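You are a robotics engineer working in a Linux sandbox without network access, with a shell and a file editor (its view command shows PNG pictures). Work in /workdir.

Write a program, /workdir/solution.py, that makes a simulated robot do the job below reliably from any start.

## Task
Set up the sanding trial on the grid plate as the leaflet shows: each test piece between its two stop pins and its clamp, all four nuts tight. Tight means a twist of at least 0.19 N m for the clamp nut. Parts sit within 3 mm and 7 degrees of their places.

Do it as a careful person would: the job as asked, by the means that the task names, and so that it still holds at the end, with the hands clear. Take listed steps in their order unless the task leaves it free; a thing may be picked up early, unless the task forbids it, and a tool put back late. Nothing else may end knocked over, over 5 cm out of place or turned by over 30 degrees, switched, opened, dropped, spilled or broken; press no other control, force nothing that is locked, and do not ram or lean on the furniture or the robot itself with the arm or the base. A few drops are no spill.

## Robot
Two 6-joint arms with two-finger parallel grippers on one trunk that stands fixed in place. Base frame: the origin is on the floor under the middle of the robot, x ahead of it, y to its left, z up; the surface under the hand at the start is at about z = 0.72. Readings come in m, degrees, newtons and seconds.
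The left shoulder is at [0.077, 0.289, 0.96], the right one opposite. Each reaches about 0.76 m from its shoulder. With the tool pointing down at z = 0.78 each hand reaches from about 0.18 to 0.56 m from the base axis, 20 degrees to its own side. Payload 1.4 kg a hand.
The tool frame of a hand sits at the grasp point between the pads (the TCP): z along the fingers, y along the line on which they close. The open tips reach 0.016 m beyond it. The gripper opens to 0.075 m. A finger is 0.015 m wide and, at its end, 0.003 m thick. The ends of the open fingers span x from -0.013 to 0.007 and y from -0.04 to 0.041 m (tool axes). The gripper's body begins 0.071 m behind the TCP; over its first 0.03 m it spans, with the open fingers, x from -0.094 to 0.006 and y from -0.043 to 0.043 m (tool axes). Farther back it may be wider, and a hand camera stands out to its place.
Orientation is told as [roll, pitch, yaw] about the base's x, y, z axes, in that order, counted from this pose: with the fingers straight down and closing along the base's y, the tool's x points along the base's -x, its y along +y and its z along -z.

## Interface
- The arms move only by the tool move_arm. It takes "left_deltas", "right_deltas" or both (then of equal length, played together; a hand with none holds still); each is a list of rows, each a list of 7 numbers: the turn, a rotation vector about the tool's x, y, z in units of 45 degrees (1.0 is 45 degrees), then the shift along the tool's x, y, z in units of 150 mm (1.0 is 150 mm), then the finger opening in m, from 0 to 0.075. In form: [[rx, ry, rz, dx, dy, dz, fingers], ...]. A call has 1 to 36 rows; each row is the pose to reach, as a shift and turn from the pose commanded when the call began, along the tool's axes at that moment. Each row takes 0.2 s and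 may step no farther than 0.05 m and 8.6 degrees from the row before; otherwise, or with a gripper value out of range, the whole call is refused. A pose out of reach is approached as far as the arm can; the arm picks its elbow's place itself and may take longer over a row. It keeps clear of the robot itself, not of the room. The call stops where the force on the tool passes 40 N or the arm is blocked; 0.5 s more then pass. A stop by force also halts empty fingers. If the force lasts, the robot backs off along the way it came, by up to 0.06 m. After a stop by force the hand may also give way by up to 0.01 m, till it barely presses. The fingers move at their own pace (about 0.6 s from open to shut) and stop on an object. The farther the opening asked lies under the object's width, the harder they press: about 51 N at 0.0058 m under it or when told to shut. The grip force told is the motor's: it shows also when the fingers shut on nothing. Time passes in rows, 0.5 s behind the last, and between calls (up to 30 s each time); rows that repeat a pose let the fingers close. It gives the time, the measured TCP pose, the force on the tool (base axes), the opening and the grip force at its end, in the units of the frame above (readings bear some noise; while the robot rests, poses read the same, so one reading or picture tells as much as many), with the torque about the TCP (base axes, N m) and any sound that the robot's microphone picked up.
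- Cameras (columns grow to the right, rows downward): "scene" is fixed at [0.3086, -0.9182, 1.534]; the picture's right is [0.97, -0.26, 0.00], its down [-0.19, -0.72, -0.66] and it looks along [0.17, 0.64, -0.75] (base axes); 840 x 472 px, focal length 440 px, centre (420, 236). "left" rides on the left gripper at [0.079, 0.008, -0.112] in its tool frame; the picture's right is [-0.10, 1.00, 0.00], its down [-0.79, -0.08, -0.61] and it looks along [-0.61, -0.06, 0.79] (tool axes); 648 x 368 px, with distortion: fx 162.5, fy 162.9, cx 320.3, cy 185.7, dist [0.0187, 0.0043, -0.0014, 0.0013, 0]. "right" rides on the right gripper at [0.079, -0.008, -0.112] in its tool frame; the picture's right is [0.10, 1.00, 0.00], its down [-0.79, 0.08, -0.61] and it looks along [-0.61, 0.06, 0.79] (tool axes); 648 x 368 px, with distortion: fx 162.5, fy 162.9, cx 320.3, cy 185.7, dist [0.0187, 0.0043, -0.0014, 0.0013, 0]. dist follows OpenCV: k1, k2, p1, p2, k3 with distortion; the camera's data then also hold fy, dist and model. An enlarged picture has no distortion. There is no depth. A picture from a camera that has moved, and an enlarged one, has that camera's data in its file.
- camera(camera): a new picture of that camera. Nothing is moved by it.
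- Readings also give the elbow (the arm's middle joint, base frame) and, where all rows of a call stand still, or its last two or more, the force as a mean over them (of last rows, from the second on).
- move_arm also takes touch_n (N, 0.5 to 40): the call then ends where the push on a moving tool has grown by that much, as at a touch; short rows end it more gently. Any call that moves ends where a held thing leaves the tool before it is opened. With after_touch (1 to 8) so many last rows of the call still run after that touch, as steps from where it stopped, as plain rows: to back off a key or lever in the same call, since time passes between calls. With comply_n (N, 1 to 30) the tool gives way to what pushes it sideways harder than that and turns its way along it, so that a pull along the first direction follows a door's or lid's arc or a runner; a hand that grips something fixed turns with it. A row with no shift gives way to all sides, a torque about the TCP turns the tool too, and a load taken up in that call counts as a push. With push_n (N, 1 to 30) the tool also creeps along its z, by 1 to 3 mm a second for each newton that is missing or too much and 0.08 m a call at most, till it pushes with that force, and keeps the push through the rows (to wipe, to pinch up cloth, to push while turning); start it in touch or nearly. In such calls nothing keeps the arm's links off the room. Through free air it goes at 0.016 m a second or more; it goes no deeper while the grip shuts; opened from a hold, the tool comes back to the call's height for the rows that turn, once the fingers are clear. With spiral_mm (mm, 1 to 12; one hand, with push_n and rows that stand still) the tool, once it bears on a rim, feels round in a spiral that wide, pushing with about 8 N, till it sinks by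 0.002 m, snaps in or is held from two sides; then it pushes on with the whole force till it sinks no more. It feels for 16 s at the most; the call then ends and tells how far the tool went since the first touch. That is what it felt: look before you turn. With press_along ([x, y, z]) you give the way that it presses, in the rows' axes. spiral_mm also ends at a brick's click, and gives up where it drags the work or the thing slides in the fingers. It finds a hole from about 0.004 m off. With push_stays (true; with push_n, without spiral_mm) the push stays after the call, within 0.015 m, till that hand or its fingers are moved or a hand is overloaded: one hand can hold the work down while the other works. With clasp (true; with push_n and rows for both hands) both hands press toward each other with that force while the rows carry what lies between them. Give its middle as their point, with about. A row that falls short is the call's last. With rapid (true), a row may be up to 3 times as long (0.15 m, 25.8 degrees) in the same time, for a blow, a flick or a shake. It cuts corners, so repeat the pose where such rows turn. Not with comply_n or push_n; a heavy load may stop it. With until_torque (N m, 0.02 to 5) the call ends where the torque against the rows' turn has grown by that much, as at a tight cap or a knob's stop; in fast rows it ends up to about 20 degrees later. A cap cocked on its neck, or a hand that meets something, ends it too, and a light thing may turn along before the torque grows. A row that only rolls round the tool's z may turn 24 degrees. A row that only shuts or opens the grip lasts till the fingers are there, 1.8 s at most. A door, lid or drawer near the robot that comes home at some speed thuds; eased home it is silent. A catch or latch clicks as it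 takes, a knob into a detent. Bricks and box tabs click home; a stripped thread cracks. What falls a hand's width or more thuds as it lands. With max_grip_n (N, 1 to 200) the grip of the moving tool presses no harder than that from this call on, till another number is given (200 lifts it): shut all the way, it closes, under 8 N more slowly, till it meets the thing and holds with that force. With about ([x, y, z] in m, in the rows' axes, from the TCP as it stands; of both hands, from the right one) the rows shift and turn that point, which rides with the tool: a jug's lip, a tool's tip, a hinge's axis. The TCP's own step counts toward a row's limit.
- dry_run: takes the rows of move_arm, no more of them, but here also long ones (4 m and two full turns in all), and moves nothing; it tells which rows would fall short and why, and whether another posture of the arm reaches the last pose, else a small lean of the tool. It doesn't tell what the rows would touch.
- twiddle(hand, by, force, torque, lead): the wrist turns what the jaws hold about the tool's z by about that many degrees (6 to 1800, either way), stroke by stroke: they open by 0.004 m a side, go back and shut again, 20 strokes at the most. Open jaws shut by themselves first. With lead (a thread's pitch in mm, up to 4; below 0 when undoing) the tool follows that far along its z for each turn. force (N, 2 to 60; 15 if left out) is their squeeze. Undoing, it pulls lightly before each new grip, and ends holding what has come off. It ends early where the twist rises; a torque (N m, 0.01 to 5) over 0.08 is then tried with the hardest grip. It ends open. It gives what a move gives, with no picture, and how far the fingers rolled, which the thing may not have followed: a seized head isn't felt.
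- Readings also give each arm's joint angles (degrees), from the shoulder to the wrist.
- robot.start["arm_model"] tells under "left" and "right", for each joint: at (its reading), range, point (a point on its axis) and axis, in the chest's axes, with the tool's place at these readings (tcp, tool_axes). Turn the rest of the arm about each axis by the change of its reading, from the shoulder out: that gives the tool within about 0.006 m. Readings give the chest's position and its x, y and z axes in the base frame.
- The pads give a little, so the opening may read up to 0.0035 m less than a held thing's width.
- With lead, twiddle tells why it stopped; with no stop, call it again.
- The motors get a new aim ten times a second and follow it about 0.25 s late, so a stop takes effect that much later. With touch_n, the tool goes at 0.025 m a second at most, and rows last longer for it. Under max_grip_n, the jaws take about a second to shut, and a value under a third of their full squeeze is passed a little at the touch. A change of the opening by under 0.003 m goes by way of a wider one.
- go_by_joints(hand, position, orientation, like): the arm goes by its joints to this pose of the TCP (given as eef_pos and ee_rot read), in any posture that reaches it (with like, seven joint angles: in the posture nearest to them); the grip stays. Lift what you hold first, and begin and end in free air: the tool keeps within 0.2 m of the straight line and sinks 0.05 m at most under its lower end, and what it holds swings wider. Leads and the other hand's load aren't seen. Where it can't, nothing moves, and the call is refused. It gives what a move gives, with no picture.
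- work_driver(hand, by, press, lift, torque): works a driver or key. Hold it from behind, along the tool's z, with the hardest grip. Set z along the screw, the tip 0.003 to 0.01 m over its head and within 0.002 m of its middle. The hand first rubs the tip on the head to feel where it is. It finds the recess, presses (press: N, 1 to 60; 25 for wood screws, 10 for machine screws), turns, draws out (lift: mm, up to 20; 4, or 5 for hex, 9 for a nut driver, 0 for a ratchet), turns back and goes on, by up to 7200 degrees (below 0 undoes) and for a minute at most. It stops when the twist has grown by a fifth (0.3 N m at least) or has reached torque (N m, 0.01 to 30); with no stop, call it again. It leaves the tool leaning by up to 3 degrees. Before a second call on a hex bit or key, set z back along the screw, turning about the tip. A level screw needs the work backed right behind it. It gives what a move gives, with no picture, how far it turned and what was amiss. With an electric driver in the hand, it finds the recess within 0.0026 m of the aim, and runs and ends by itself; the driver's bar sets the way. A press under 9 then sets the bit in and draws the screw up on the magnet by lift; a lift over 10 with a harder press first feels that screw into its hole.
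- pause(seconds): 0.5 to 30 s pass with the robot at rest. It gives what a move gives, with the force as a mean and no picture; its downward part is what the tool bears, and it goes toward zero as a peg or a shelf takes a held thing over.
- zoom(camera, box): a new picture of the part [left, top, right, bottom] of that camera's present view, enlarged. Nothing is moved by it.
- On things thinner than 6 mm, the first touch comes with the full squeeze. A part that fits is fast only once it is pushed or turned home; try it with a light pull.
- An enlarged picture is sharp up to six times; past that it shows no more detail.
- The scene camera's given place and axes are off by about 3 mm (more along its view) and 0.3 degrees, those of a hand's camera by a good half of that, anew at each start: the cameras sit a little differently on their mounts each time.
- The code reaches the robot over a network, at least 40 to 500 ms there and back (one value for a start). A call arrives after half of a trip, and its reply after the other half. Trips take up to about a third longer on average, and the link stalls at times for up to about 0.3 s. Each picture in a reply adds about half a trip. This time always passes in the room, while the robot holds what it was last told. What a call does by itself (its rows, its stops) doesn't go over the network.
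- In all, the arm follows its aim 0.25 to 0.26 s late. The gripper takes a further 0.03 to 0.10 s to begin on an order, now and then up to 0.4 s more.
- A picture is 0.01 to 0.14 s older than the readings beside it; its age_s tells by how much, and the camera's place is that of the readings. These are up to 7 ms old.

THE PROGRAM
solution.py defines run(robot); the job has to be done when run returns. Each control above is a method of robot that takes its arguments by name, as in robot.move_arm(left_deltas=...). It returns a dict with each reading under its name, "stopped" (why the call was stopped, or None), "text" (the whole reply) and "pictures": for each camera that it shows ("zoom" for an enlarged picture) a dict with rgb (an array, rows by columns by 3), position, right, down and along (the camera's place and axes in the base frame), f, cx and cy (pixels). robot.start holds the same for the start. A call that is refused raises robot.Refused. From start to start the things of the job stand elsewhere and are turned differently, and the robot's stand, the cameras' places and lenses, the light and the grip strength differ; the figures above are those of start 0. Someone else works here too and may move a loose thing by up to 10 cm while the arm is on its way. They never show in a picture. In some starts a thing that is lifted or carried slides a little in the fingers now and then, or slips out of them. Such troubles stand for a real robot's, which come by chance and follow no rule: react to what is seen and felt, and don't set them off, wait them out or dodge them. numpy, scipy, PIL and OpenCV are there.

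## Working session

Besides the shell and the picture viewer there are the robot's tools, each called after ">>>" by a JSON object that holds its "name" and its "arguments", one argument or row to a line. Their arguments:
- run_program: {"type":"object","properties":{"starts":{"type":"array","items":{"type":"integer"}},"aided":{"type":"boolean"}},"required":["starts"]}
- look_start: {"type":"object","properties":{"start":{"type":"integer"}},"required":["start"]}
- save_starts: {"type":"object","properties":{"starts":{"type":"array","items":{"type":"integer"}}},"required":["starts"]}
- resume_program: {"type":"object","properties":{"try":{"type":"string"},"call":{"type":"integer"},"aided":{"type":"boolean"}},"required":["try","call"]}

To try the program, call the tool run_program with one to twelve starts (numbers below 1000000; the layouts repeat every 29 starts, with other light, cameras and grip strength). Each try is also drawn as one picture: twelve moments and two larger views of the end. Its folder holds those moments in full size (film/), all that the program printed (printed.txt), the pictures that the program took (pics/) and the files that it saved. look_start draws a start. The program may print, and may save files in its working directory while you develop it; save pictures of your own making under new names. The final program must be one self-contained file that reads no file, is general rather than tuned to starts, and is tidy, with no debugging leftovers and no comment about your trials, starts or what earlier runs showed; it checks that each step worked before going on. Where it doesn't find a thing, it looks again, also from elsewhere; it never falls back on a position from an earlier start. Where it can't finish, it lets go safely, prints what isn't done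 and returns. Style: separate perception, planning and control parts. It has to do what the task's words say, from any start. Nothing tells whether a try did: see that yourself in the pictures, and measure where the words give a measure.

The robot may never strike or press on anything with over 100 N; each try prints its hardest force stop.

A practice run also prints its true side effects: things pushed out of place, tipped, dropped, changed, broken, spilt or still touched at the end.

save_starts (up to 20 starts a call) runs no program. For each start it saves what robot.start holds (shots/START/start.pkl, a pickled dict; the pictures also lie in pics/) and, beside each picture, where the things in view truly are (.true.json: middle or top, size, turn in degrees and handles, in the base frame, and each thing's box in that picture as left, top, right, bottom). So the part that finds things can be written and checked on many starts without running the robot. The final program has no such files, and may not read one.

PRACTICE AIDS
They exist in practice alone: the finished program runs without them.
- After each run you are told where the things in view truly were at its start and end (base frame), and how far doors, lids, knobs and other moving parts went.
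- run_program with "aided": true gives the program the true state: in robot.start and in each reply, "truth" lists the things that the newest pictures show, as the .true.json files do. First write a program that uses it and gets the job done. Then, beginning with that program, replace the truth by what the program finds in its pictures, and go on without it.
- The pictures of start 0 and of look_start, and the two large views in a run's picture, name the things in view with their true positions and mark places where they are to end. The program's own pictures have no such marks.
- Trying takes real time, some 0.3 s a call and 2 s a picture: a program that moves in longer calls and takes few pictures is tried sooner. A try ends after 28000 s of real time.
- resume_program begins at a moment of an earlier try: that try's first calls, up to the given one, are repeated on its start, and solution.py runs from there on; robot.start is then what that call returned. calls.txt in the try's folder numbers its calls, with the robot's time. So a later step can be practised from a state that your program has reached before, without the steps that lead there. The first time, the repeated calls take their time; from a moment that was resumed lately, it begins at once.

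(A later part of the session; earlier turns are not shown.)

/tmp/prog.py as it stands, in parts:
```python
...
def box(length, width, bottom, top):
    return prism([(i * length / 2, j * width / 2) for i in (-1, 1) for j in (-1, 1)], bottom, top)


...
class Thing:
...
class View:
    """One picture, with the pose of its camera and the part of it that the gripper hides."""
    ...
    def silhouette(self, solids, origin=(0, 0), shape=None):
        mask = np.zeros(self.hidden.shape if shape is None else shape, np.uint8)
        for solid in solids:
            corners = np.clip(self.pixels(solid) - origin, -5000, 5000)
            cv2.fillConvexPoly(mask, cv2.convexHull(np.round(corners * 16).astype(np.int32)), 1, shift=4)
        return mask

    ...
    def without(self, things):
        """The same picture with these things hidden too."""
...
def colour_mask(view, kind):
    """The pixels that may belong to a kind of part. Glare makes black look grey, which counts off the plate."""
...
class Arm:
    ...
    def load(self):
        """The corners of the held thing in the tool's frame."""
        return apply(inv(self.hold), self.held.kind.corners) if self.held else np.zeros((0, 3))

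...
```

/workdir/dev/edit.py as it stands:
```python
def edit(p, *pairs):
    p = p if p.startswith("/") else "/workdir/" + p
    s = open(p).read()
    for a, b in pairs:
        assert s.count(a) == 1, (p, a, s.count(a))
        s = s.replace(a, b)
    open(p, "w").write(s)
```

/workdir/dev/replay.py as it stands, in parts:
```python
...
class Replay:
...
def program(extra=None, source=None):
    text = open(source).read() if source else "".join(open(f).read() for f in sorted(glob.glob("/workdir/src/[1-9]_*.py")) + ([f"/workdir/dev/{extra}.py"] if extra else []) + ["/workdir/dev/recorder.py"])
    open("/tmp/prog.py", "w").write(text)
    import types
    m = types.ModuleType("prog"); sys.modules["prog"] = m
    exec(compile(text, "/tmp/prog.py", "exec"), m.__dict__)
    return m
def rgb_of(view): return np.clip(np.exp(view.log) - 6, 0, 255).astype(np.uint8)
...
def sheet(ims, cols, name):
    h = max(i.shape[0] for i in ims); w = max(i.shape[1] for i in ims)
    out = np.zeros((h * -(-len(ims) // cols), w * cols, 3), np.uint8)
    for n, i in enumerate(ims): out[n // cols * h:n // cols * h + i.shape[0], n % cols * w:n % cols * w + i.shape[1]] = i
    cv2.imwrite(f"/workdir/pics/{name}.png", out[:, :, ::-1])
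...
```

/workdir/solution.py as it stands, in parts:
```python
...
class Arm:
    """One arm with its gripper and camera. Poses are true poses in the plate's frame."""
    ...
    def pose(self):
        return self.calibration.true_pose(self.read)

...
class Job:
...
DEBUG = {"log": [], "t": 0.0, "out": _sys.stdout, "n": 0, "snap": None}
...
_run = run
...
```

```bash
cd /workdir && sed -n 405,500p runs/035_start0/dbg.txt | grep -v 'move miss' | sed 's/  */ /g' | cut -c1-170; python3 dev/stats.py 035
```

```text
#316 342s line up 0 [ 0.08 -0.25 1.3 0.03 -0.1 0.2 ] [ 1.1 0.9 -1.4]
#318 343s plate [ 0.04 0.35 0.01 0.04 -0.03 0.01] sd [0.14 0.12 0.18] 0.92 22
#318 343s laid [ 1.03 -0.21 -0.07 0.06 -0.12 0.03] [ 2.2 0.1 -0.6]
#322 347s plate [-0.55 0.34 0.3 -0.04 0.04 0.03] sd [0.16 0.14 0.24] 0.92 23
#323 347s measured beech test piece [ 0.43 1.13 0.04 -0.01 0.02 0.04] 0.98
#323 347s STEP primed test piece B
#323 347s leg right final cost 1.8 tilts [20, 20] yaws 2 0 width 50 64
#327 351s plate [ 0.3 0.32 -0.05 0.04 -0.06 -0.01] sd [0.48 0.32 0.49] 0.88 9
#328 351s spot [-0.4 -0.24 0.56 0.01 -0.01 -0.18] 0.96 z -15.4
#330 352s spot [-0.33 0.02 -0.14 0.03 -0.03 0.06] 0.98 z -15.5
#331 355s settle [ 0.61 3.83 -1.07 0.43 0.01 0.18] [ -6.4 -13.5 1.7]
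#332 356s settle [ 0.12 -1.36 -2.51 -0.51 0.01 -0.23] [ 8. 14. -1.3]
#333 357s settle [ 0.91 0.72 -0.08 0.08 -0.22 -0.12] [0.4 1.2 1. ]
#334 357s spot [ 0.31 0.27 -0.13 0.04 0.03 -0.05] 0.97 z -15.6
#335 358s closed 0.0495 [-2.3 -7.9 -0.3]
#336 358s hold [-0.05 -0.01 0.14 -0.05 0.02 0.1 ] 0.99
#337 362s lifted 0.0495 [-0.3 0.4 -1.6]
#339 365s plate [-0.11 0.11 0.12 0.06 0.03 -0.02] sd [0.2 0.15 0.16] 1.0 17
#340 365s hold [-0.28 -0.66 -1.28 1.49 -2.2 0.39] 0.68
#343 368s plate [-0.24 0.08 -0.02 0.04 0.06 0. ] sd [0.14 0.13 0.13] 0.97 13
#343 368s line up 7 [ 7.92 1.78 -5.45 0.23 -0.33 0.21] [-0.4 0.2 0.2]
#345 370s plate [-0.13 -0.03 -0.21 0.02 0.05 0. ] sd [0.18 0.13 0.13] 1.0 13
#345 370s line up 3 [ 0.41 0.96 -4.11 -0.18 0.09 -0.12] [-2.4 -1.3 0. ]
#347 372s plate [-0.01 -0.17 -0.04 -0.02 0.01 -0.01] sd [0.18 0.13 0.13] 1.0 13
#347 372s laid [-1.16 -0.39 -2.87 -0.23 0.37 -0.08] [-3. -1.8 3.3]
#348 373s sink -3 [ 1.16 0.4 2.87 0.24 -0.36 0.07] [-0.9 -1.1 3.1]
#352 377s plate [ 0.12 0.65 0.4 0.08 -0.06 0.04] sd [0.16 0.12 0.15] 1.0 17
#353 377s measured primed test piece [-4.57 2.62 0. 0.01 0.1 -3.76] 0.94
#355 380s plate [-0.53 1.3 0.02 0.07 0.03 0.23] sd [0.1 0.12 0.16] 1.0 22
#356 380s measured primed test piece [-4.47 2.62 -0.06 -0.02 0.05 -3.8 ] 0.81
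#356 380s !! the primed test piece does not sit well
#356 380s STEP primed test piece B
#358 381s plate [ 0.02 -0.46 0.26 -0.05 0.01 -0.05] sd [0.1 0.12 0.16] 0.93 19
#358 381s knows primed test piece [ 3.09 50.62 13.94 -0. 0. -3.8 ] 0.81
#358 381s leg right final cost 0.2 tilts [-10, -10] yaws -4 0 width 50 64
#362 383s plate [-0.4 -0.04 0.17 0. 0.1 0.02] sd [0.11 0.15 0.17] 0.99 15
#363 383s spot [ 0.12 -0.15 -0.14 0.01 0. 0.02] 0.88 z -0.2
#365 385s spot [-0.11 0.1 0.26 0. -0.01 -0.05] 0.9 z 0.1
#366 387s settle [ 0.31 0.59 1.15 0.13 -0.09 0.17] [-3.8 -2.3 1.6]
#367 387s spot [-0.18 -0.14 -0.11 0. 0.02 0.08] 0.89 z -0.0
#368 388s closed 0.0495 [-1.9 0.1 1.1]
#369 388s hold [-0.11 -0.05 -0.39 -0.18 0.03 0.11] 0.89
#370 391s lifted 0.0495 [ 1. 0.8 -2. ]
#372 392s plate [-0.07 -0.4 -0.02 -0.05 0.03 -0.01] sd [0.12 0.15 0.19] 1.0 16
#373 392s hold [ 0.06 0.03 0.04 -0.02 -0.02 0.03] 0.97
#376 396s plate [ 0.08 0.26 -0.12 0.09 -0.01 -0.02] sd [0.1 0.14 0.16] 1.0 15
#376 396s line up 7 [ 8.59 0.78 -6.28 0.22 -0.38 0.05] [-3.5 -0.2 -1. ]
#378 397s plate [-0.06 -0.28 0.18 -0.05 0.02 -0.01] sd [0.1 0.13 0.15] 0.91 15
#378 397s line up 3 [-0.88 -0.66 -3.86 0.02 0.22 0.15] [-2.5 -0.2 -0.2]
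#380 398s plate [-0.09 -0.11 -0.22 -0.02 0.02 0.04] sd [0.09 0.11 0.13] 1.0 15
#380 398s line up 0 [ 0.1 -0.3 0.12 0.12 -0.15 0.12] [-3.3 -2. -1.1]
#382 400s plate [-0.05 0.05 -0.08 0.03 0.02 -0.03] sd [0.1 0.11 0.13] 1.0 15
#382 400s laid [ 0.1 -0.9 -0.04 0.05 -0.05 0.17] [-2.9 -0.3 0.3]
#386 405s plate [-0.04 0.46 0.31 0.02 -0.04 0.09] sd [0.1 0.12 0.16] 0.94 19
#387 405s measured primed test piece [ 0.5 0.76 0.07 -0.01 -0. 0.09] 0.85
#387 405s STEP brass test piece C
#387 405s leg right final cost 1.6 tilts [35, 35] yaws 29 0 width 50 64
#391 408s plate [ 0.22 -0.19 0.08 -0. -0.02 -0.02] sd [0.5 0.61 0.54] 0.5 0
#392 408s spot [ 1.08 0.57 -1.17 0.01 -0.04 0.07] 1.0 z -17.3
#394 410s spot [ 0.12 -0.32 0.43 0.02 -0. -0.06] 0.99 z -16.8
#395 412s settle [ 0.38 1.42 2.14 0.19 -0.32 -0.06] [-0.7 -0.6 0.7]
#396 413s settle [-1.85 -0.01 -1.13 -0.12 0.3 0.03] [ 8.9 5.3 -2.9]
#397 414s settle [-0.92 0.51 -1.15 -0.17 0.38 0.04] [ 3.8 1. -0.6]
pin 32 tries [ 0 29  0  3] line-ups 4.4
   hold 0 32 mean [-0.41 -0.06 -0.1   0.31  0.03 -0.04  0.95] sd [0.72 0.07 0.43 0.27 0.14 0.07 0.08]
   hold 1 32 mean [ 0.21 -0.01 -0.41 -0.1  -0.78  0.01  0.83] sd [0.18 0.04 0.28 0.41 0.61 0.11 0.07]
   hold 2 3 mean [ 0.25 -0.01 -0.47  0.03 -0.59  0.16  0.87] sd [0.1  0.06 0.12 0.45 0.18 0.15 0.03]
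   hold 3 3 mean [ 0.2  -0.02 -0.34  0.07 -0.14  0.01  0.83] sd [0.1  0.03 0.19 0.16 0.29 0.18 0.03]
   meas [ 0.52 -0.1  -0.89  0.04 -0.03  0.  ] [0.26 0.31 0.73 0.02 0.02 0.  ] min z -2.45 max z 0.22
   last sink [ 0.32 -0.06 -0.31  0.01 -0.08  0.03] [0.71 0.5  0.96 0.12 0.19 0.15]
    hard 035_start13 #191 3
    hard /035_start8 #193 3
    hard /035_start9 #66 3
piece 19 tries [ 1 15  1  2] line-ups 4.2
   hold 0 18 mean [-0.05 -0.03 -0.02  0.1  -0.09  0.    0.96] sd [0.28 0.1  0.25 0.19 0.19 0.13 0.06]
   hold 1 18 mean [-0.08 -0.05  0.1   0.12 -0.28  0.    0.95] sd [0.13 0.16 0.5  0.36 0.65 0.12 0.08]
   hold 2 6 mean [-0.2   0.04 -0.03 -0.05 -0.05  0.04  0.98] sd [0.27 0.06 0.27 0.25 0.05 0.06 0.03]
   hold 3 5 mean [-0.02  0.01  0.08 -0.05  0.02 -0.06  0.95] sd [0.02 0.01 0.04 0.05 0.13 0.06 0.08]
   meas [-0.09  0.33 -0.16 -0.    0.01 -0.11] [1.3  0.93 0.15 0.03 0.03 1.12] min z -0.49 max z 0.07
clamp 19 tries [ 3 16] line-ups 3.3
   hold 0 19 mean [-0.31  0.17  0.26 -0.49 -0.11 -0.64  0.85] sd [0.98 0.17 1.13 0.79 1.52 0.63 0.04]
   hold 1 16 mean [ 0.2   0.02 -0.55 -0.3  -0.1  -0.19  0.85] sd [0.44 0.16 0.93 0.7  1.95 0.54 0.06]
   hold 2 2 mean [-0.88  0.18  1.15 -0.15 -1.08 -1.    0.76] sd [0.23 0.15 0.06 0.72 0.14 0.07 0.08]
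   hold 3 2 mean [-0.08  0.04 -0.23 -0.02  1.39  0.    0.9 ] sd [0.17 0.03 0.51 0.27 0.85 0.23 0.05]
   meas [ 0.27 -0.06 -0.87  0.07 -0.08 -0.77] [0.38 0.3  1.16 0.06 0.08 0.58] min z -3.34 max z 1.01
   last sink [ 0.8   0.19  0.3   0.02 -0.07  0.1 ] [0.63 0.31 0.99 0.14 0.24 0.31]
nut 17 tries [ 1 16] line-ups 3.2
   hold 0 16 mean [-0.11  0.01  0.01 -0.22  0.04  0.09  0.82] sd [0.36 0.07 0.31 0.31 0.21 0.33 0.06]
   hold 1 16 mean [-0.38  0.03  0.36  0.08 -0.13  0.04  0.72] sd [0.67 0.06 0.57 0.45 0.3  0.35 0.18]
   meas [ 0.19  0.02 -0.35 -0.    0.02 -0.04] [0.3  0.61 0.66 0.02 0.02 0.08] min z -1.62 max z 0.62
   last sink [-0.25  0.56  5.64  0.15 -0.02 -0.06] [0.34 0.26 0.56 0.11 0.19 0.19]
```

```bash
cd /workdir && ls dev && cat dev/recorder.py dev/replay.py dev/expdrop.py dev/show.py && ls runs | tail -22 && du -sh runs && df -h . | tail -1 && ls runs/033_start0 | head -40
```

```text
cm1.py
cm2.py
cm3.py
cm_029_start13.pkl
cm_029_start14.pkl
cm_029_start3.pkl
cm_029_start5.pkl
cm_029_start6.pkl
cmd.py
edit.py
ev_022_start12.pkl
ev_022_start3.pkl
ev_022_start7.pkl
ev_025.pkl
evcheck.py
exp1.py
exp10.py
exp11.py
exp2.py
exp3.py
exp4.py
exp5.py
exp6.py
exp7.py
exp8.py
exp9.py
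expdrop.py
extract.py
fits.pkl
k1.py
k2.py
k3.py
m1.py
m10.py
m11.py
m12.py
m2.py
m3.py
m4.py
m5.py
m6.py
m7.py
m8.py
m9.py
maptest.py
moves.py
mv1.py
mv_029_start13.pkl
mv_029_start14.pkl
mv_029_start3.pkl
mv_029_start5.pkl
mv_029_start6.pkl
pics.py
plantest.py
platetest.py
plot.py
proto.py
recorder.py
refit.py
replay.py
seg.sh
show.py
snap.py
solution_035.py
stats.py
sum.sh
tune.py
util.py
v1.py
v2.py
v3.py
v4.py
v5.py

# ---- development harness (not part of the final program)
import pickle as _pickle, sys as _sys, traceback as _tb, time as _time
DEBUG = {"log": [], "t": 0.0, "out": _sys.stdout, "n": 0, "snap": None}
RESUME = None
def _pack(o):
    if isinstance(o, dict):
        return {k: (("png", cv2.imencode(".png", v)[1].tobytes()) if k == "rgb" else _pack(v)) for k, v in o.items()}
    return o
class _Pickler(_pickle.Pickler):
    def persistent_id(self, o):
        if isinstance(o, type) and globals().get(o.__name__) is o and o.__module__ == Kind.__module__: return ("class", o.__name__)
        if isinstance(o, Kind): return ("kind", o.name)
        if type(o).__name__ in ("Recorder", "Replay"): return ("robot", None)
class _Unpickler(_pickle.Unpickler):
    def persistent_load(self, key):
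        if key[0] == "class": return globals()[key[1]]
        if key[0] == "kind": return [k for k in globals().values() if isinstance(k, Kind) and k.name == key[1]][0]
        return DEBUG["robot"]
_attempt, _init = Job.attempt, Job.__init__
def _attempt2(self, step, *a):
    if DEBUG["snap"]:
        for arm in self.arms: arm.wide.log = arm.wide.log[:1, :1]
        with open(f"{DEBUG['snap']}/snap_{DEBUG['n']}.pkl", "wb") as f: _Pickler(f).dump(self.__dict__)
    return _attempt(self, step, *a)
Job.attempt = _attempt2
def _init2(self, robot):
    if not RESUME: return _init(self, robot)
    DEBUG["robot"] = robot; DEBUG["n"] = robot.n = RESUME[1]
    self.__dict__.update(_Unpickler(open(f"{RESUME[0]}/snap_{RESUME[1]}.pkl", "rb")).load())
    Job.get_ready = lambda self: None
    for k, v in Bench().__dict__.items(): self.bench.__dict__.setdefault(k, v)
Job.__init__ = _init2
class Recorder:
    def __init__(self, robot):
        self._robot, self.start, self.Refused = robot, robot.start, robot.Refused
        self._f = open("calls.pkl", "wb"); _pickle.dump(_pack(dict(self.start)), self._f); self.n = 0
    def __getattr__(self, name):
        def call(**kw):
            self.n += 1; DEBUG["n"] = self.n
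            try: r = getattr(self._robot, name)(**kw)
            except self.Refused as e:
                _pickle.dump((name, kw, str(e)), self._f); self._f.flush(); dbg("REFUSED", name, e); raise
            DEBUG["t"] = r.get("time_s", DEBUG["t"]); DEBUG["last"] = r
            _pickle.dump((name, kw, _pack(dict(r))), self._f); self._f.flush()
            extra = [l for l in r["text"].split("\n") if name not in ("zoom", "camera") and not any(l.startswith(p) for p in ("left_", "right_", "chest", "time_s", "left joints allow", "right joints allow", "every row is in"))]
            if extra or r["stopped"]: dbg("        >>", name, extra or r["stopped"])
            return r
        return call
def dbg(*a, quiet=None):
    if quiet: DEBUG["quiet"] = quiet; return
    with np.printoptions(precision=2, suppress=True, linewidth=200):
        print(f"#{DEBUG.get('n', 0)} {DEBUG['t']:.0f}s", *a, file=DEBUG["out"], flush=True)
def tw(t): return np.asarray(t)[:6] * [1e3, 1e3, 1e3, 1 / DEG, 1 / DEG, 1 / DEG]
def pp(T): return np.r_[T[:3, 3] * 1e3, np.round(rotvec(T) / DEG, 1)]
_run = run
def run(robot):
    DEBUG["out"] = open("dbg.txt", "w"); DEBUG["snap"] = "."
    try: _run(Recorder(robot))
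    except Exception as e:
        dbg(_tb.format_exc()); print("CRASH", repr(e))
"""Replays a recorded try against the present source, offline."""
import pickle, sys, cv2, numpy as np, glob, os
def unpack(o):
    if isinstance(o, dict):
        return {k: (cv2.imdecode(np.frombuffer(v[1], np.uint8), cv2.IMREAD_COLOR) if k == "rgb" else unpack(v)) for k, v in o.items()}
    return o
def records(path):
    with open(path, "rb") as f:
        while True:
            try: yield pickle.load(f)
            except EOFError: return
class End(BaseException): pass
class Refused(Exception): pass
class Replay:
    Refused = Refused
    def __init__(self, folder, debug, stop=None, hook=None):
        self.it = records(folder + "/calls.pkl"); self.start = unpack(next(self.it)); self.n = 0; self.debug = debug; self.stop = stop
        self.pics = {}; self.hook = hook
    def __getattr__(self, name):
        def call(**kw):
            if self.stop is not None and self.n >= self.stop: raise End("stop")
            try: n, k, r = next(self.it)
            except StopIteration: raise End("end of record")
            self.n += 1; self.debug["n"] = self.n
            if n != name: raise End(f"call {self.n}: recorded {n}, now {name}")
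            if isinstance(r, str): raise Refused(r)
            r = unpack(r); self.debug["t"] = r.get("time_s", self.debug["t"]); self.debug["last"] = r
            return r
        return call
def program(extra=None, source=None):
    text = open(source).read() if source else "".join(open(f).read() for f in sorted(glob.glob("/workdir/src/[1-9]_*.py")) + ([f"/workdir/dev/{extra}.py"] if extra else []) + ["/workdir/dev/recorder.py"])
    open("/tmp/prog.py", "w").write(text)
    import types
    m = types.ModuleType("prog"); sys.modules["prog"] = m
    exec(compile(text, "/tmp/prog.py", "exec"), m.__dict__)
    return m
def rgb_of(view): return np.clip(np.exp(view.log) - 6, 0, 255).astype(np.uint8)
def draw(view, solids, im=None, k=1, colour=(255, 0, 255), gamma=1.0):
    if im is None:
        im = cv2.resize((255 * (rgb_of(view) / 255.) ** gamma).astype(np.uint8), None, fx=k, fy=k, interpolation=cv2.INTER_CUBIC)
    for s in solids:
        p = np.clip((view.pixels(s) + 0.5) * k - 0.5, -5000, 5000)
        cv2.polylines(im, [cv2.convexHull(np.round(p * 16).astype(np.int32))], True, colour, 1, cv2.LINE_AA, shift=4)
    return im
def sheet(ims, cols, name):
    h = max(i.shape[0] for i in ims); w = max(i.shape[1] for i in ims)
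    out = np.zeros((h * -(-len(ims) // cols), w * cols, 3), np.uint8)
    for n, i in enumerate(ims): out[n // cols * h:n // cols * h + i.shape[0], n % cols * w:n % cols * w + i.shape[1]] = i
    cv2.imwrite(f"/workdir/pics/{name}.png", out[:, :, ::-1])
if __name__ == "__main__":
    m = program()
    try: m._run(Replay(sys.argv[1], m.DEBUG))
    except End as e: print("END", e)

# ---- experiment: drops every thing once
import os as _os
DROP = dict(rng=np.random.default_rng(int(_os.getcwd().split("start")[-1]) + int(_os.getcwd().split("/")[-1][:3])), step=None, left=0)
_carry, _bring, _attempt0 = Job.carry_out, Job.bring, Job.attempt
def _attempt3(self, step):
    DROP["left"] = 1
    try: _attempt0(self, step)
    except Trouble as t:
        dbg("!! GAVE UP", t); self.book(step, Thing(step.kind, step.place, seated=step.kind is PIN)); self.started.clear()
Job.attempt = _attempt3
def _bring2(self, arm, place):
    if DROP["left"]:
        DROP["left"] = 0; rng = DROP["rng"]
        share = 0 if rng.random() < 0.5 else rng.random()
        a, b = arm.pose, arm.raised(place @ arm.hold)
        goal = nudge(twist_between(a, b, a[:3, 3]) * share, a[:3, 3]) @ a
        if share and arm.is_easy(goal): arm.move(goal)
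        thing, arm.held = arm.held, None; arm.calibration.load = 0
        arm.set_grip(min(OPEN, arm.opening + 0.012)); self.robot.pause(seconds=1.5)
        r = self.robot.camera(camera=arm.side)
        dbg("!! DROP", thing.kind.name, round(share, 2), pp(thing.pose))
        name = {PIN: "stop pin", NUT: "clamp nut", CLAMP: "side clamp"}.get(thing.kind, thing.kind.name)
        T = r.get("truth") or []
        for t in T if isinstance(T, list) else T["things"]:
            if t["name"] == name: dbg("   truth", apply(inv(arm.calibration.plate), t["centre"]) / MM, {k: v for k, v in t.items() if k in ("size", "yaw", "tilt")})
        raise Lost(thing, "was dropped")
    return _bring(self, arm, place)
Job.bring = _bring2
Job.tighten = lambda self, place: None
"""show.py RUN call call ... : replays a try with its own source and draws the fits made on these pictures."""
import sys; sys.path.insert(0,'/workdir/dev')
from replay import *
import io, contextlib
def collect(folder, want, current="current" in sys.argv):
    m = program() if current else program(source=folder + "/solution.py")
    got = {}; m.DEBUG["out"] = open("/tmp/show.txt", "w")
    look, refine = m.Arm.look, m.refine
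    def look2(self, *a, **k):
        v = look(self, *a, **k); v.n = m.DEBUG["n"]
        if want(v.n): got[v.n] = {"view": v, "fits": [], "tool": self.pose, "opening": self.opening, "arm": self}
        return v
    def refine2(view, thing, *a, **k):
        r = refine(view, thing, *a, **k)
        if getattr(view, "n", None) in got: got[view.n]["fits"].append((view, m.Thing(thing.kind, thing.pose.copy()), m.Thing(r.kind, r.pose.copy(), r.score)))
        return r
    m.Arm.look, m.refine = look2, refine2
    return m, got
if __name__ == "__main__":
    folder = sorted(glob.glob("/workdir/runs/" + sys.argv[1] + "*"))[0]; calls = [int(a) for a in sys.argv[2:] if a.isdigit()]
    m, got = collect(folder, lambda n: n in calls)
    with contextlib.redirect_stdout(io.StringIO()):
        try: m._run(Replay(folder, m.DEBUG, stop=max(calls)))
        except (End, m.Trouble) as e: pass
    ims = []
    for n in calls:
        if n not in got: print("no picture at", n); continue
        g = got[n]; v = g["view"]; im = draw(v, [], gamma=.65)
        if "raw" not in sys.argv:
            hid = g["fits"][-1][0].hidden if len(g["fits"]) == 1 else v.hidden
            cv2.drawContours(im, cv2.findContours(hid, cv2.RETR_LIST, cv2.CHAIN_APPROX_NONE)[0], -1, (0, 200, 255), 1)
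            for vv, a, b in g["fits"]:
                draw(vv, a.solids, im, colour=(255, 255, 0)); draw(vv, b.solids, im, colour=(255, 0, 255) if b.score > .55 else (255, 0, 0))
        if "studs" in sys.argv: draw(v, [t.solids[0] for t in m.Bench().studs], im, colour=(0, 255, 0))
        cv2.putText(im, str(n) + (" %.2f" % g["fits"][0][2].score if len(g["fits"]) == 1 else ""), (5, 20), 0, 0.7, (255, 255, 0), 2); ims.append(im)
    sheet(ims, 2 if len(ims) > 1 else 1, "show")
029_start3
029_start5
029_start6
030_start5
031_start5
032_start12
032_start13
032_start6
032_start7
033_start0
033_start4
033_start9
034_start1
034_start10
034_start11
034_start2
034_start4
034_start8
035_start0
035_start13
035_start8
035_start9
8.2G	runs
/dev/vda        252G  9.7G   72G  12% /
calls.pkl
calls.txt
dbg.txt
film
film.png
pics
printed.txt
snap_1150.pkl
snap_1198.pkl
snap_1246.pkl
snap_1297.pkl
snap_1365.pkl
snap_1545.pkl
snap_163.pkl
snap_1672.pkl
snap_1718.pkl
snap_235.pkl
snap_311.pkl
snap_34.pkl
snap_344.pkl
snap_400.pkl
snap_538.pkl
snap_647.pkl
snap_702.pkl
snap_752.pkl
snap_801.pkl
snap_84.pkl
snap_874.pkl
snap_920.pkl
solution.py
```

```bash
cd /workdir && cat > dev/losses.py <<'EOF'
"""losses.py RUN... : saves, for each look_for of a try, the bench and the wide views that followed."""
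import sys; sys.path.insert(0,'/workdir/dev')
from replay import *
import io, contextlib
def flat(t): return (t.kind.name, t.pose.copy(), t.seated)
def packv(v): return dict(log=v.log.astype(np.float16), focal=v.focal, centre=v.centre, lens=v.lens, pose=v.pose.copy(), hidden=v.hidden.copy())
for run in sys.argv[1:]:
  for folder in sorted(glob.glob("/workdir/runs/" + run + "*")):
    m = program(source=folder + "/solution.py"); m.DEBUG["out"] = open("/tmp/l.txt", "w")
    cases = []; cur = {}; greys = []
    look_for, fix = m.Job.look_for, m.Arm.fix_on_plate
    def look_for2(self, lost):
        b = self.bench
        cur["c"] = dict(call=m.DEBUG["n"], lost=flat(lost), placed=[flat(t) for t in b.placed], loose=[flat(t) for t in b.loose], views=[], bare=b.bare.copy(), covered=b.covered.copy())
        cases.append(cur["c"])
        return look_for(self, lost)
    def fix2(self, view, bench):
        r = fix(self, view, bench)
        c = cur.get("c")
        if c is not None and len(c["views"]) < 3 and m.DEBUG["n"] < c["call"] + 16 and not self.held: c["views"].append(dict(packv(view), call=m.DEBUG["n"]))
        g = [t for t in bench.placed if t.kind is m.PRIMED]
        if g and len(greys) < 40 and m.DEBUG["n"] % 3 == 0 and not self.held: greys.append((packv(view), [flat(t) for t in bench.placed], m.DEBUG["n"]))
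        return r
    m.Job.look_for, m.Arm.fix_on_plate = look_for2, fix2
    with contextlib.redirect_stdout(io.StringIO()):
        try: m._run(Replay(folder, m.DEBUG, stop=None if "033" in run else 900))
        except (End, m.Trouble) as e: print(e, file=sys.stderr)
    name = folder.split("/")[-1]
    pickle.dump(cases, open(f"dev/loss_{name}.pkl", "wb")); pickle.dump(greys[::4], open(f"dev/grey_{name}.pkl", "wb"))
    print(name, [(c["call"], c["lost"][0], len(c["views"])) for c in cases], len(greys), flush=True)
EOF
(timeout 560 python3 dev/losses.py 033_start0 035_start8 035_start0 > /tmp/a.txt 2>&1 &  timeout 560 python3 dev/losses.py 033_start9 035_start13 033_start4 > /tmp/b.txt 2>&1; wait); cat /tmp/a.txt /tmp/b.txt
```

```text
Traceback (most recent call last):
  File "/workdir/dev/losses.py", line 9, in <module>
    m = program(source=folder + "/solution.py"); m.DEBUG["out"] = open("/tmp/l.txt", "w")
  File "/workdir/dev/replay.py", line 35, in program
    exec(compile(text, "/tmp/prog.py", "exec"), m.__dict__)
    ~~~~^^^^^^^^^^^^^^^^^^^^^^^^^^^^^^^^^^^^^^^^^^^^^^^^^^^
  File "/tmp/prog.py", line 1940, in <module>
    DROP = dict(rng=np.random.default_rng(int(_os.getcwd().split("start")[-1]) + int(_os.getcwd().split("/")[-1][:3])), step=None, left=0)
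                                          ~~~^^^^^^^^^^^^^^^^^^^^^^^^^^^^^^^^^
ValueError: invalid literal for int() with base 10: '/workdir'
Traceback (most recent call last):
  File "/workdir/dev/losses.py", line 9, in <module>
    m = program(source=folder + "/solution.py"); m.DEBUG["out"] = open("/tmp/l.txt", "w")
  File "/workdir/dev/replay.py", line 35, in program
    exec(compile(text, "/tmp/prog.py", "exec"), m.__dict__)
    ~~~~^^^^^^^^^^^^^^^^^^^^^^^^^^^^^^^^^^^^^^^^^^^^^^^^^^^
  File "/tmp/prog.py", line 1940, in <module>
    DROP = dict(rng=np.random.default_rng(int(_os.getcwd().split("start")[-1]) + int(_os.getcwd().split("/")[-1][:3])), step=None, left=0)
                                          ~~~^^^^^^^^^^^^^^^^^^^^^^^^^^^^^^^^^
ValueError: invalid literal for int() with base 10: '/workdir'
```

```bash
cd /workdir && python3 - <<'EOF'
import sys; sys.path.insert(0,'dev')
from edit import edit
edit('dev/losses.py', ('    m = program(source=folder + "/solution.py");', '    os.chdir(folder); m = program(source=folder + "/solution.py"); os.chdir("/workdir");'))
EOF
(timeout 560 python3 dev/losses.py 033_start0 035_start8 035_start0 > /tmp/a.txt 2>&1 &  timeout 560 python3 dev/losses.py 033_start9 035_start13 033_start4 > /tmp/b.txt 2>&1; wait); cat /tmp/a.txt /tmp/b.txt
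```

```text
(no output)
```

```bash
cd /workdir; tail -3 /tmp/l.txt | cut -c1-200; ls dev/*.pkl | grep -E 'loss|grey'; env | grep -i -E 'omp|thread'; ps aux --sort=-%cpu | head -5 | cut -c1-200; grep -E 'DROP|truth' runs/033_start*/dbg.txt | grep -v -i 'pin\|nut' | sed 's/  */ /g' | cut -c1-170 | head -5
```

```text
#2040 2596s       plate [0. 0. 0. 0. 0. 0.] sd [0.55 0.48 0.46] 0.0 0
#2040 2596s !! the nut is not where it was seen
#2040 2596s STEP nut A
USER       PID %CPU %MEM    VSZ   RSS TTY      STAT START   TIME COMMAND
root         1  0.3  0.3  67284 14308 ?        S<Ll Dec22   2:15 /process_api --firecracker-init --addr 0.0.0.0:2024 --max-ws-buffer-size 32768 --block-local-connections --log-vsock-port 5002 --contro
root      8483  0.3  0.0      0     0 ?        I    08:06   0:09 [kdamond.0]
root      8757  0.0  0.0      0     0 ?        I    08:20   0:00 [kworker/1:2-events]
runs/033_start0/dbg.txt:#50 69s truth [ 79.82 -254.02 14.87] {'size': [0.013, 0.013, 0.028], 'yaw': -88.0, 'tilt': 0}
runs/033_start0/dbg.txt:#50 69s truth [ 79.59 -294.03 14.91] {'size': [0.013, 0.013, 0.028], 'yaw': -89.0, 'tilt': 0}
runs/033_start0/dbg.txt:#50 69s truth [ 78.36 -334.01 14.93] {'size': [0.013, 0.013, 0.028], 'yaw': -89.0, 'tilt': 0}
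runs/033_start0/dbg.txt:#50 69s truth [ 78.13 -374.02 14.97] {'size': [0.013, 0.013, 0.028], 'yaw': -89.0, 'tilt': 0}
runs/033_start0/dbg.txt:#50 69s truth [ 120.8 -255.28 15.6 ] {'size': [0.013, 0.013, 0.028], 'yaw': -89.0, 'tilt': 0}
```

```bash
cd /workdir && export OMP_NUM_THREADS=1 OPENBLAS_NUM_THREADS=1 && (nohup python3 dev/losses.py 035_start8 033_start0 035_start0 > /tmp/a.txt 2>&1 &) ; (nohup python3 dev/losses.py 035_start13 033_start9 034_start1 > /tmp/b.txt 2>&1 &) ; sleep 240; cat /tmp/a.txt /tmp/b.txt; grep -h -A8 'DROP' runs/033_start9/dbg.txt | grep -E 'DROP|truth' | grep -v "0.013, 0.013\|0.025, 0.025" | sed 's/  */ /g' | cut -c1-150 | grep -v 'stop pin' | head -40
```

```text
stop
035_start8 [(424, 'brass test piece', 2)] 14
stop
035_start13 [(513, 'clamp', 2), (529, 'clamp', 2), (582, 'clamp', 2)] 17
#805 965s !! DROP beech test piece 0.64 [-12.9 181.91 42.46 -0. -0.1 6.1 ]
#805 965s truth [-24.3 203.46 9.93] {'size': [0.05, 0.132, 0.028], 'yaw': -90.0, 'tilt': 20}
#840 999s !! DROP primed test piece 0.44 [-67.96 228.55 45.11 0.1 0. 160.1 ]
#840 999s truth [-54.67 276.16 1.48] {'size': [0.05, 0.1, 0.028], 'yaw': 65.0, 'tilt': 0}
#890 1061s !! DROP brass test piece 0 [170.39 241.39 44.74 -0. -0.1 164.2 ]
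#890 1061s truth [154.5 235.22 2.22] {'size': [0.05, 0.036, 0.028], 'yaw': -106.0, 'tilt': 0}
#942 1120s !! DROP lacquered test piece 0.06 [ 75.98 279.82 41.85 0.2 -0.3 109.2 ]
#942 1120s truth [ 61.25 262.43 2.97] {'size': [0.05, 0.068, 0.028], 'yaw': 20.0, 'tilt': 0}
#1100 1274s !! DROP clamp 0.63 [-105.31 11.9 40.86 0.9 0.2 -9.3 ]
#1100 1274s truth [-92.51 3.81 7.63] {'size': [0.036, 0.049, 0.01], 'yaw': -101.0, 'tilt': 0}
#1100 1274s truth [-140.04 -350.21 -9.39] {'size': [0.036, 0.049, 0.01], 'yaw': -76.0, 'tilt': 0}
#1100 1274s truth [ -59.75 -245.95 -8.18] {'size': [0.036, 0.049, 0.01], 'yaw': -114.0, 'tilt': 0}
#1100 1274s truth [ -25.2 -312.72 -7.77] {'size': [0.036, 0.049, 0.01], 'yaw': -99.0, 'tilt': 0}
#1157 1326s !! DROP clamp 0.35 [ -69.28 -133.36 40.79 1.6 0.8 -14.4 ]
#1157 1326s truth [-63.61 136.23 8.23] {'size': [0.036, 0.049, 0.01], 'yaw': -92.0, 'tilt': 0}
#1157 1326s truth [-140.01 -350.19 -9.33] {'size': [0.036, 0.049, 0.01], 'yaw': -76.0, 'tilt': 0}
#1157 1326s truth [ -78.54 -129.52 16.76] {'size': [0.036, 0.049, 0.01], 'yaw': -136.0, 'tilt': 40}
#1157 1326s truth [ -25.18 -312.69 -7.68] {'size': [0.036, 0.049, 0.01], 'yaw': -99.0, 'tilt': 0}
#1269 1453s !! DROP clamp 0.89 [-71.16 -74.51 42.02 0. -0.1 -1.1 ]
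#1269 1453s truth [-63.5 136.18 8.26] {'size': [0.036, 0.049, 0.01], 'yaw': -92.0, 'tilt': 0}
#1269 1453s truth [-64.6 41.18 8.15] {'size': [0.036, 0.049, 0.01], 'yaw': -91.0, 'tilt': 0}
#1269 1453s truth [ -78.51 -129.57 16.78] {'size': [0.036, 0.049, 0.01], 'yaw': -136.0, 'tilt': 40}
#1269 1453s truth [-65.51 -81.85 21.01] {'size': [0.036, 0.049, 0.01], 'yaw': -90.0, 'tilt': 35}
#1399 1598s !! DROP beech test piece 0.19 [-17.24 198.58 30.81 -1.7 -0.2 179.4 ]
#1399 1598s truth [ -5.56 231.96 13.21] {'size': [0.05, 0.132, 0.028], 'yaw': -50.0, 'tilt': 90}
#1989 2405s !! DROP nut 0 [-149.55 -397.98 40.75 0.2 -0.5 -0.5 ]
#2100 2824s !! DROP nut 0 [ -15.22 -417.63 57.75 -0. 179.9 -0.1 ]
#2159 3002s !! DROP nut 0 [ -38.84 -362.51 55.23 0.3 179.3 0.6 ]
#2300 3494s !! DROP nut 0.74 [ -55.01 -235.04 54.73 35.4 -176.4 0.5 ]
```

```bash
cd /workdir && cat > dev/greytest.py <<'EOF'
import sys; sys.path.insert(0,'/workdir/dev')
from replay import *
m = program()
KIND = {k.name: k for k in m.KINDS}
def view_of(d):
    v = m.View.__new__(m.View); v.__dict__.update({k: d[k] for k in ("focal", "centre", "lens", "pose", "hidden")}); v.log = d["log"].astype(np.float32); v._colours = None; return v
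def thing_of(f): return m.Thing(KIND[f[0]], f[1], seated=f[2])
if __name__ == "__main__":
    ims = []
    for f in sorted(glob.glob("/workdir/dev/grey_*.pkl")):
        for d, placed, n in pickle.load(open(f, "rb")):
            v = view_of(d); things = [thing_of(t) for t in placed]; g = [t for t in things if t.kind is m.PRIMED][0]
            others = v.without([t for t in things if t is not g]).hidden > 0
            inside = (cv2.erode(v.silhouette(g.solids), np.ones((3, 3))) > 0) & ~others
            plate = (cv2.erode(v.silhouette([m.box(228, 368, 0, 0) + (0.004, 0, 0)]), np.ones((3, 3))) > 0) & (v.without(things).hidden == 0)
            if inside.sum() < 200: continue
            log = cv2.GaussianBlur(v.log, (0, 0), 0.7); feats = np.stack([log.mean(-1), log[..., 2] - log[..., 0], log[..., 0] + log[..., 2] - 2 * log[..., 1]], -1)
            ref = np.median(feats[plate], 0)
            with np.printoptions(precision=2, suppress=True):
                print(f[-14:-4], n, "piece", *np.percentile(feats[inside] - ref, [10, 50, 90], axis=0).T, "plate", *np.percentile(feats[plate] - ref, [10, 90], axis=0).T)
            if len(ims) < 40: ims.append(np.c_[rgb_of(v).reshape(368, -1), cv2.cvtColor(np.uint8(255 * m.colour_mask(v, m.PRIMED)), cv2.COLOR_GRAY2RGB).reshape(368, -1)].reshape(368, -1, 3))
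    sheet(ims[::max(1, len(ims) // 4)][:4], 1, "show")
EOF
python3 dev/greytest.py; cat /tmp/a.txt /tmp/b.txt
```

```text
35_start13 357 piece [-1.12 -0.76  0.07] [-0.08 -0.02  0.02] [-0.02  0.    0.04] plate [-0.32  0.26] [-0.1   0.02] [-0.1   0.02]
35_start13 453 piece [-0.89 -0.65  0.13] [-0.    0.02  0.03] [-0.02  0.01  0.03] plate [-0.14  0.23] [-0.03  0.01] [-0.02  0.02]
35_start13 567 piece [-1.22 -0.64 -0.41] [0.01 0.02 0.04] [-0.02 -0.    0.03] plate [-0.38  0.25] [-0.04  0.02] [-0.02  0.04]
35_start13 654 piece [-1.41 -0.32 -0.19] [-0.02  0.02  0.03] [-0.03 -0.    0.02] plate [-0.43  0.6 ] [-0.02  0.02] [-0.07  0.01]
35_start13 897 piece [-0.88 -0.3  -0.23] [0.01 0.02 0.03] [-0.01  0.01  0.02] plate [-0.36  0.31] [-0.02  0.03] [-0.02  0.01]
035_start8 423 piece [-1.43 -0.45 -0.3 ] [-0.03  0.01  0.02] [-0.02  0.    0.02] plate [-0.33  0.5 ] [-0.03  0.02] [-0.03  0.01]
035_start8 669 piece [-1.01 -0.06 -0.03] [-0.02  0.01  0.02] [-0.02  0.    0.02] plate [-0.37  0.56] [-0.05  0.03] [-0.03  0.03]
035_start8 837 piece [-0.48 -0.41 -0.33] [-0.    0.01  0.02] [-0.01 -0.    0.01] plate [-0.51  0.45] [-0.1   0.03] [-0.01  0.01]
stop
035_start8 [(424, 'brass test piece', 2)] 14
stop
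035_start13 [(513, 'clamp', 2), (529, 'clamp', 2), (582, 'clamp', 2)] 17
```

View /workdir/pics/show.png

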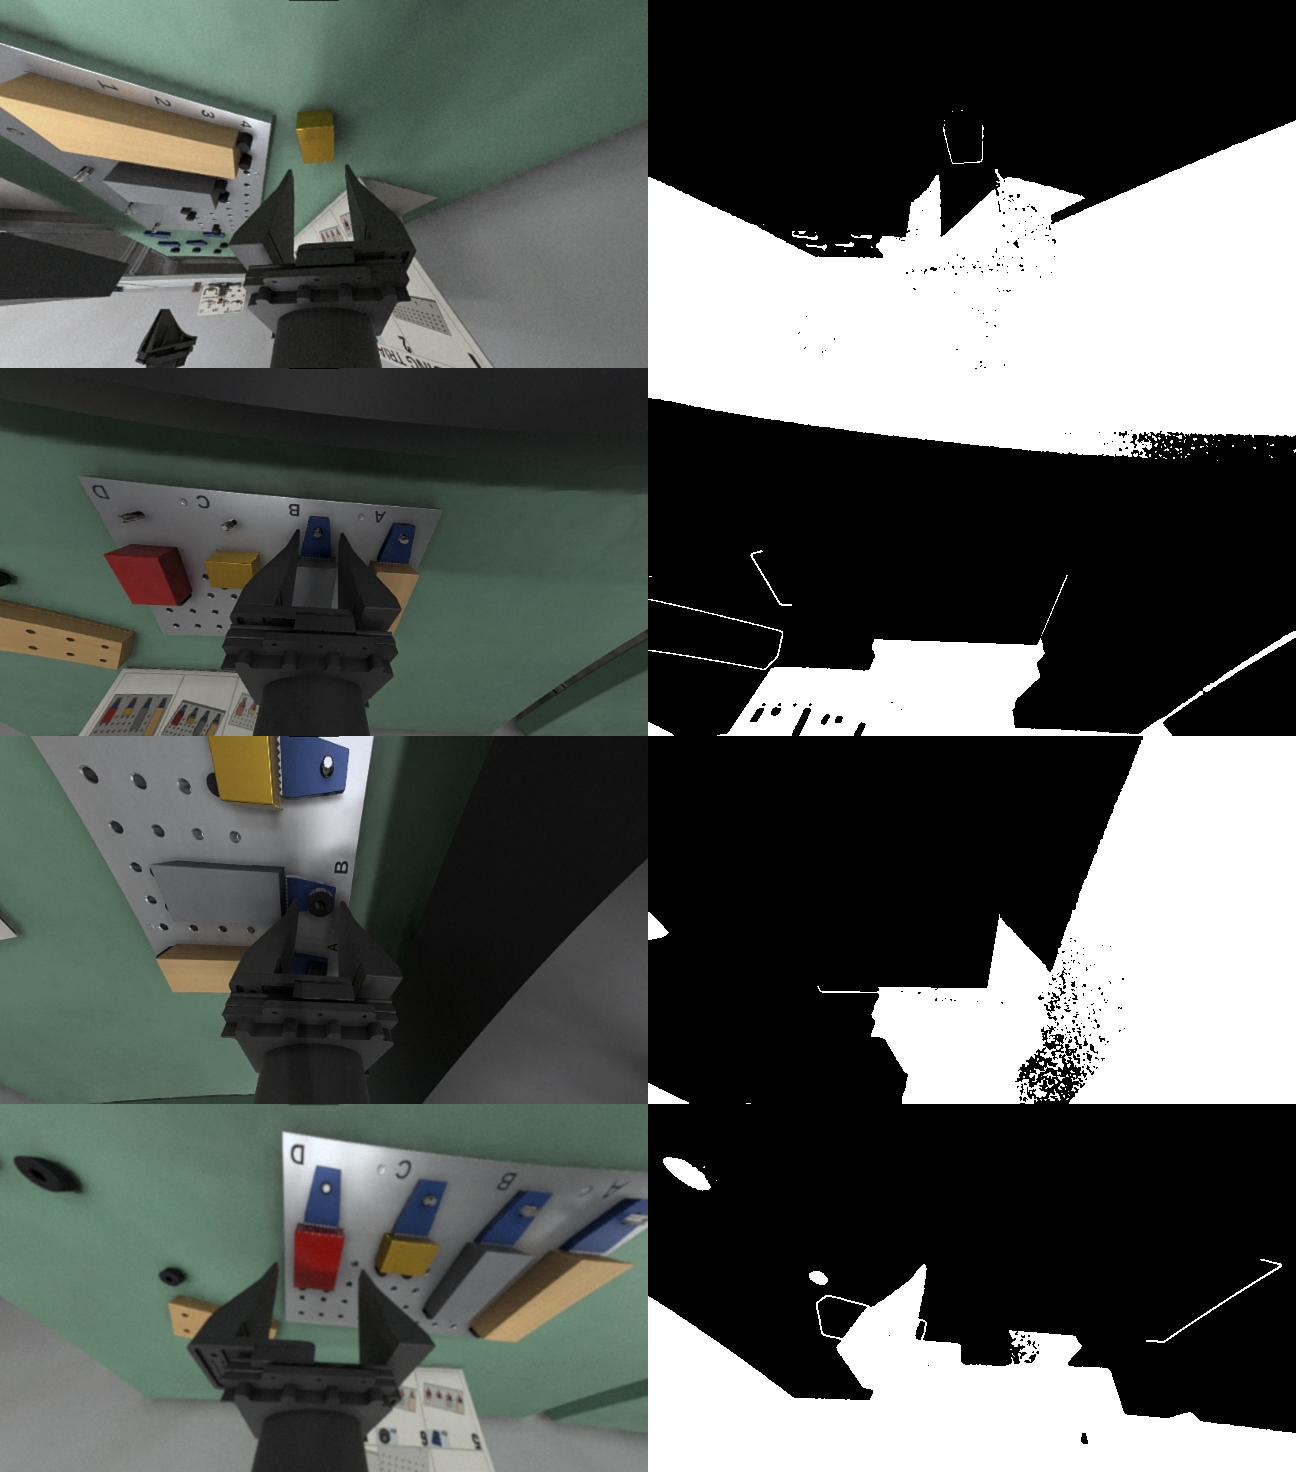

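```bash
cd /workdir && for f in runs/0{2,3}*/dbg.txt; do case $f in *033_*) continue;; esac; grep -B7 'slipped out' $f | grep -v 'move miss\|>>' | grep -B1 'slipped out' | grep -v '^--' | sed 's/  */ /g' | cut -c1-70 | paste - - | sed "s|^|$(echo $f | cut -c6-17) |"; done; ls -d runs/0{2,3}* | wc -l; cat /tmp/a.txt /tmp/b.txt
```

```text
029_start12/ #758 891s sink 12 [-1.61 -0.73 14.8 0.07 0.97 -0.25] [-1.2 -1.6 2.6]	#760 894s !! the clamp slipped out of the fingers
029_start14/ #538 591s lifted 0.0301 [ 2. -4.6 -2.2]	#540 595s !! the clamp slipped out of the fingers
029_start5/d #698 949s line up 3 [ -1.06 -0.74 -10.4 -0.22 0.1 -0.09] [-8.7 -1.5 4.	#700 953s !! the clamp slipped out of the fingers
029_start6/d #651 737s line up 3 [-1.59 -0.12 -3.01 -0.13 0.24 -0.04] [-3. -0.2 1.2	#653 740s !! the clamp slipped out of the fingers
032_start12/ #383 460s hold [-1.03 0.13 -0.65 -0.22 -0.25 -0.14] 0.97	#385 465s !! the primed test piece slipped out of the fingers
032_start13/ #297 340s hold [ 0.51 0.12 -0. 0.43 -0.49 -0.03] 0.9	#299 344s !! the beech test piece slipped out of the fingers
034_start11/ #419 484s hold [ 0.46 0.5 -0.21 -1.41 0.86 -1.41] 0.85	#421 489s !! the clamp slipped out of the fingers
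034_start11/ #435 503s lifted 0.0309 [-4.6 2.7 -1.3]	#437 507s !! the clamp slipped out of the fingers
035_start13/ #510 552s hold [-1.09 0.08 0.7 -0.23 -1.29 -0.46] 0.86	#512 556s !! the clamp slipped out of the fingers
035_start13/ #526 568s hold [-1.1 -0.02 1.27 0.27 -1.13 -0.45] 0.91	#528 572s !! the clamp slipped out of the fingers
035_start13/ #580 624s hold [-0.29 0.01 1.84 -0.02 -1.28 -0.14] 0.84	#582 629s !! the clamp slipped out of the fingers
38
stop
035_start8 [(424, 'brass test piece', 2)] 14
stop
035_start13 [(513, 'clamp', 2), (529, 'clamp', 2), (582, 'clamp', 2)] 17
```

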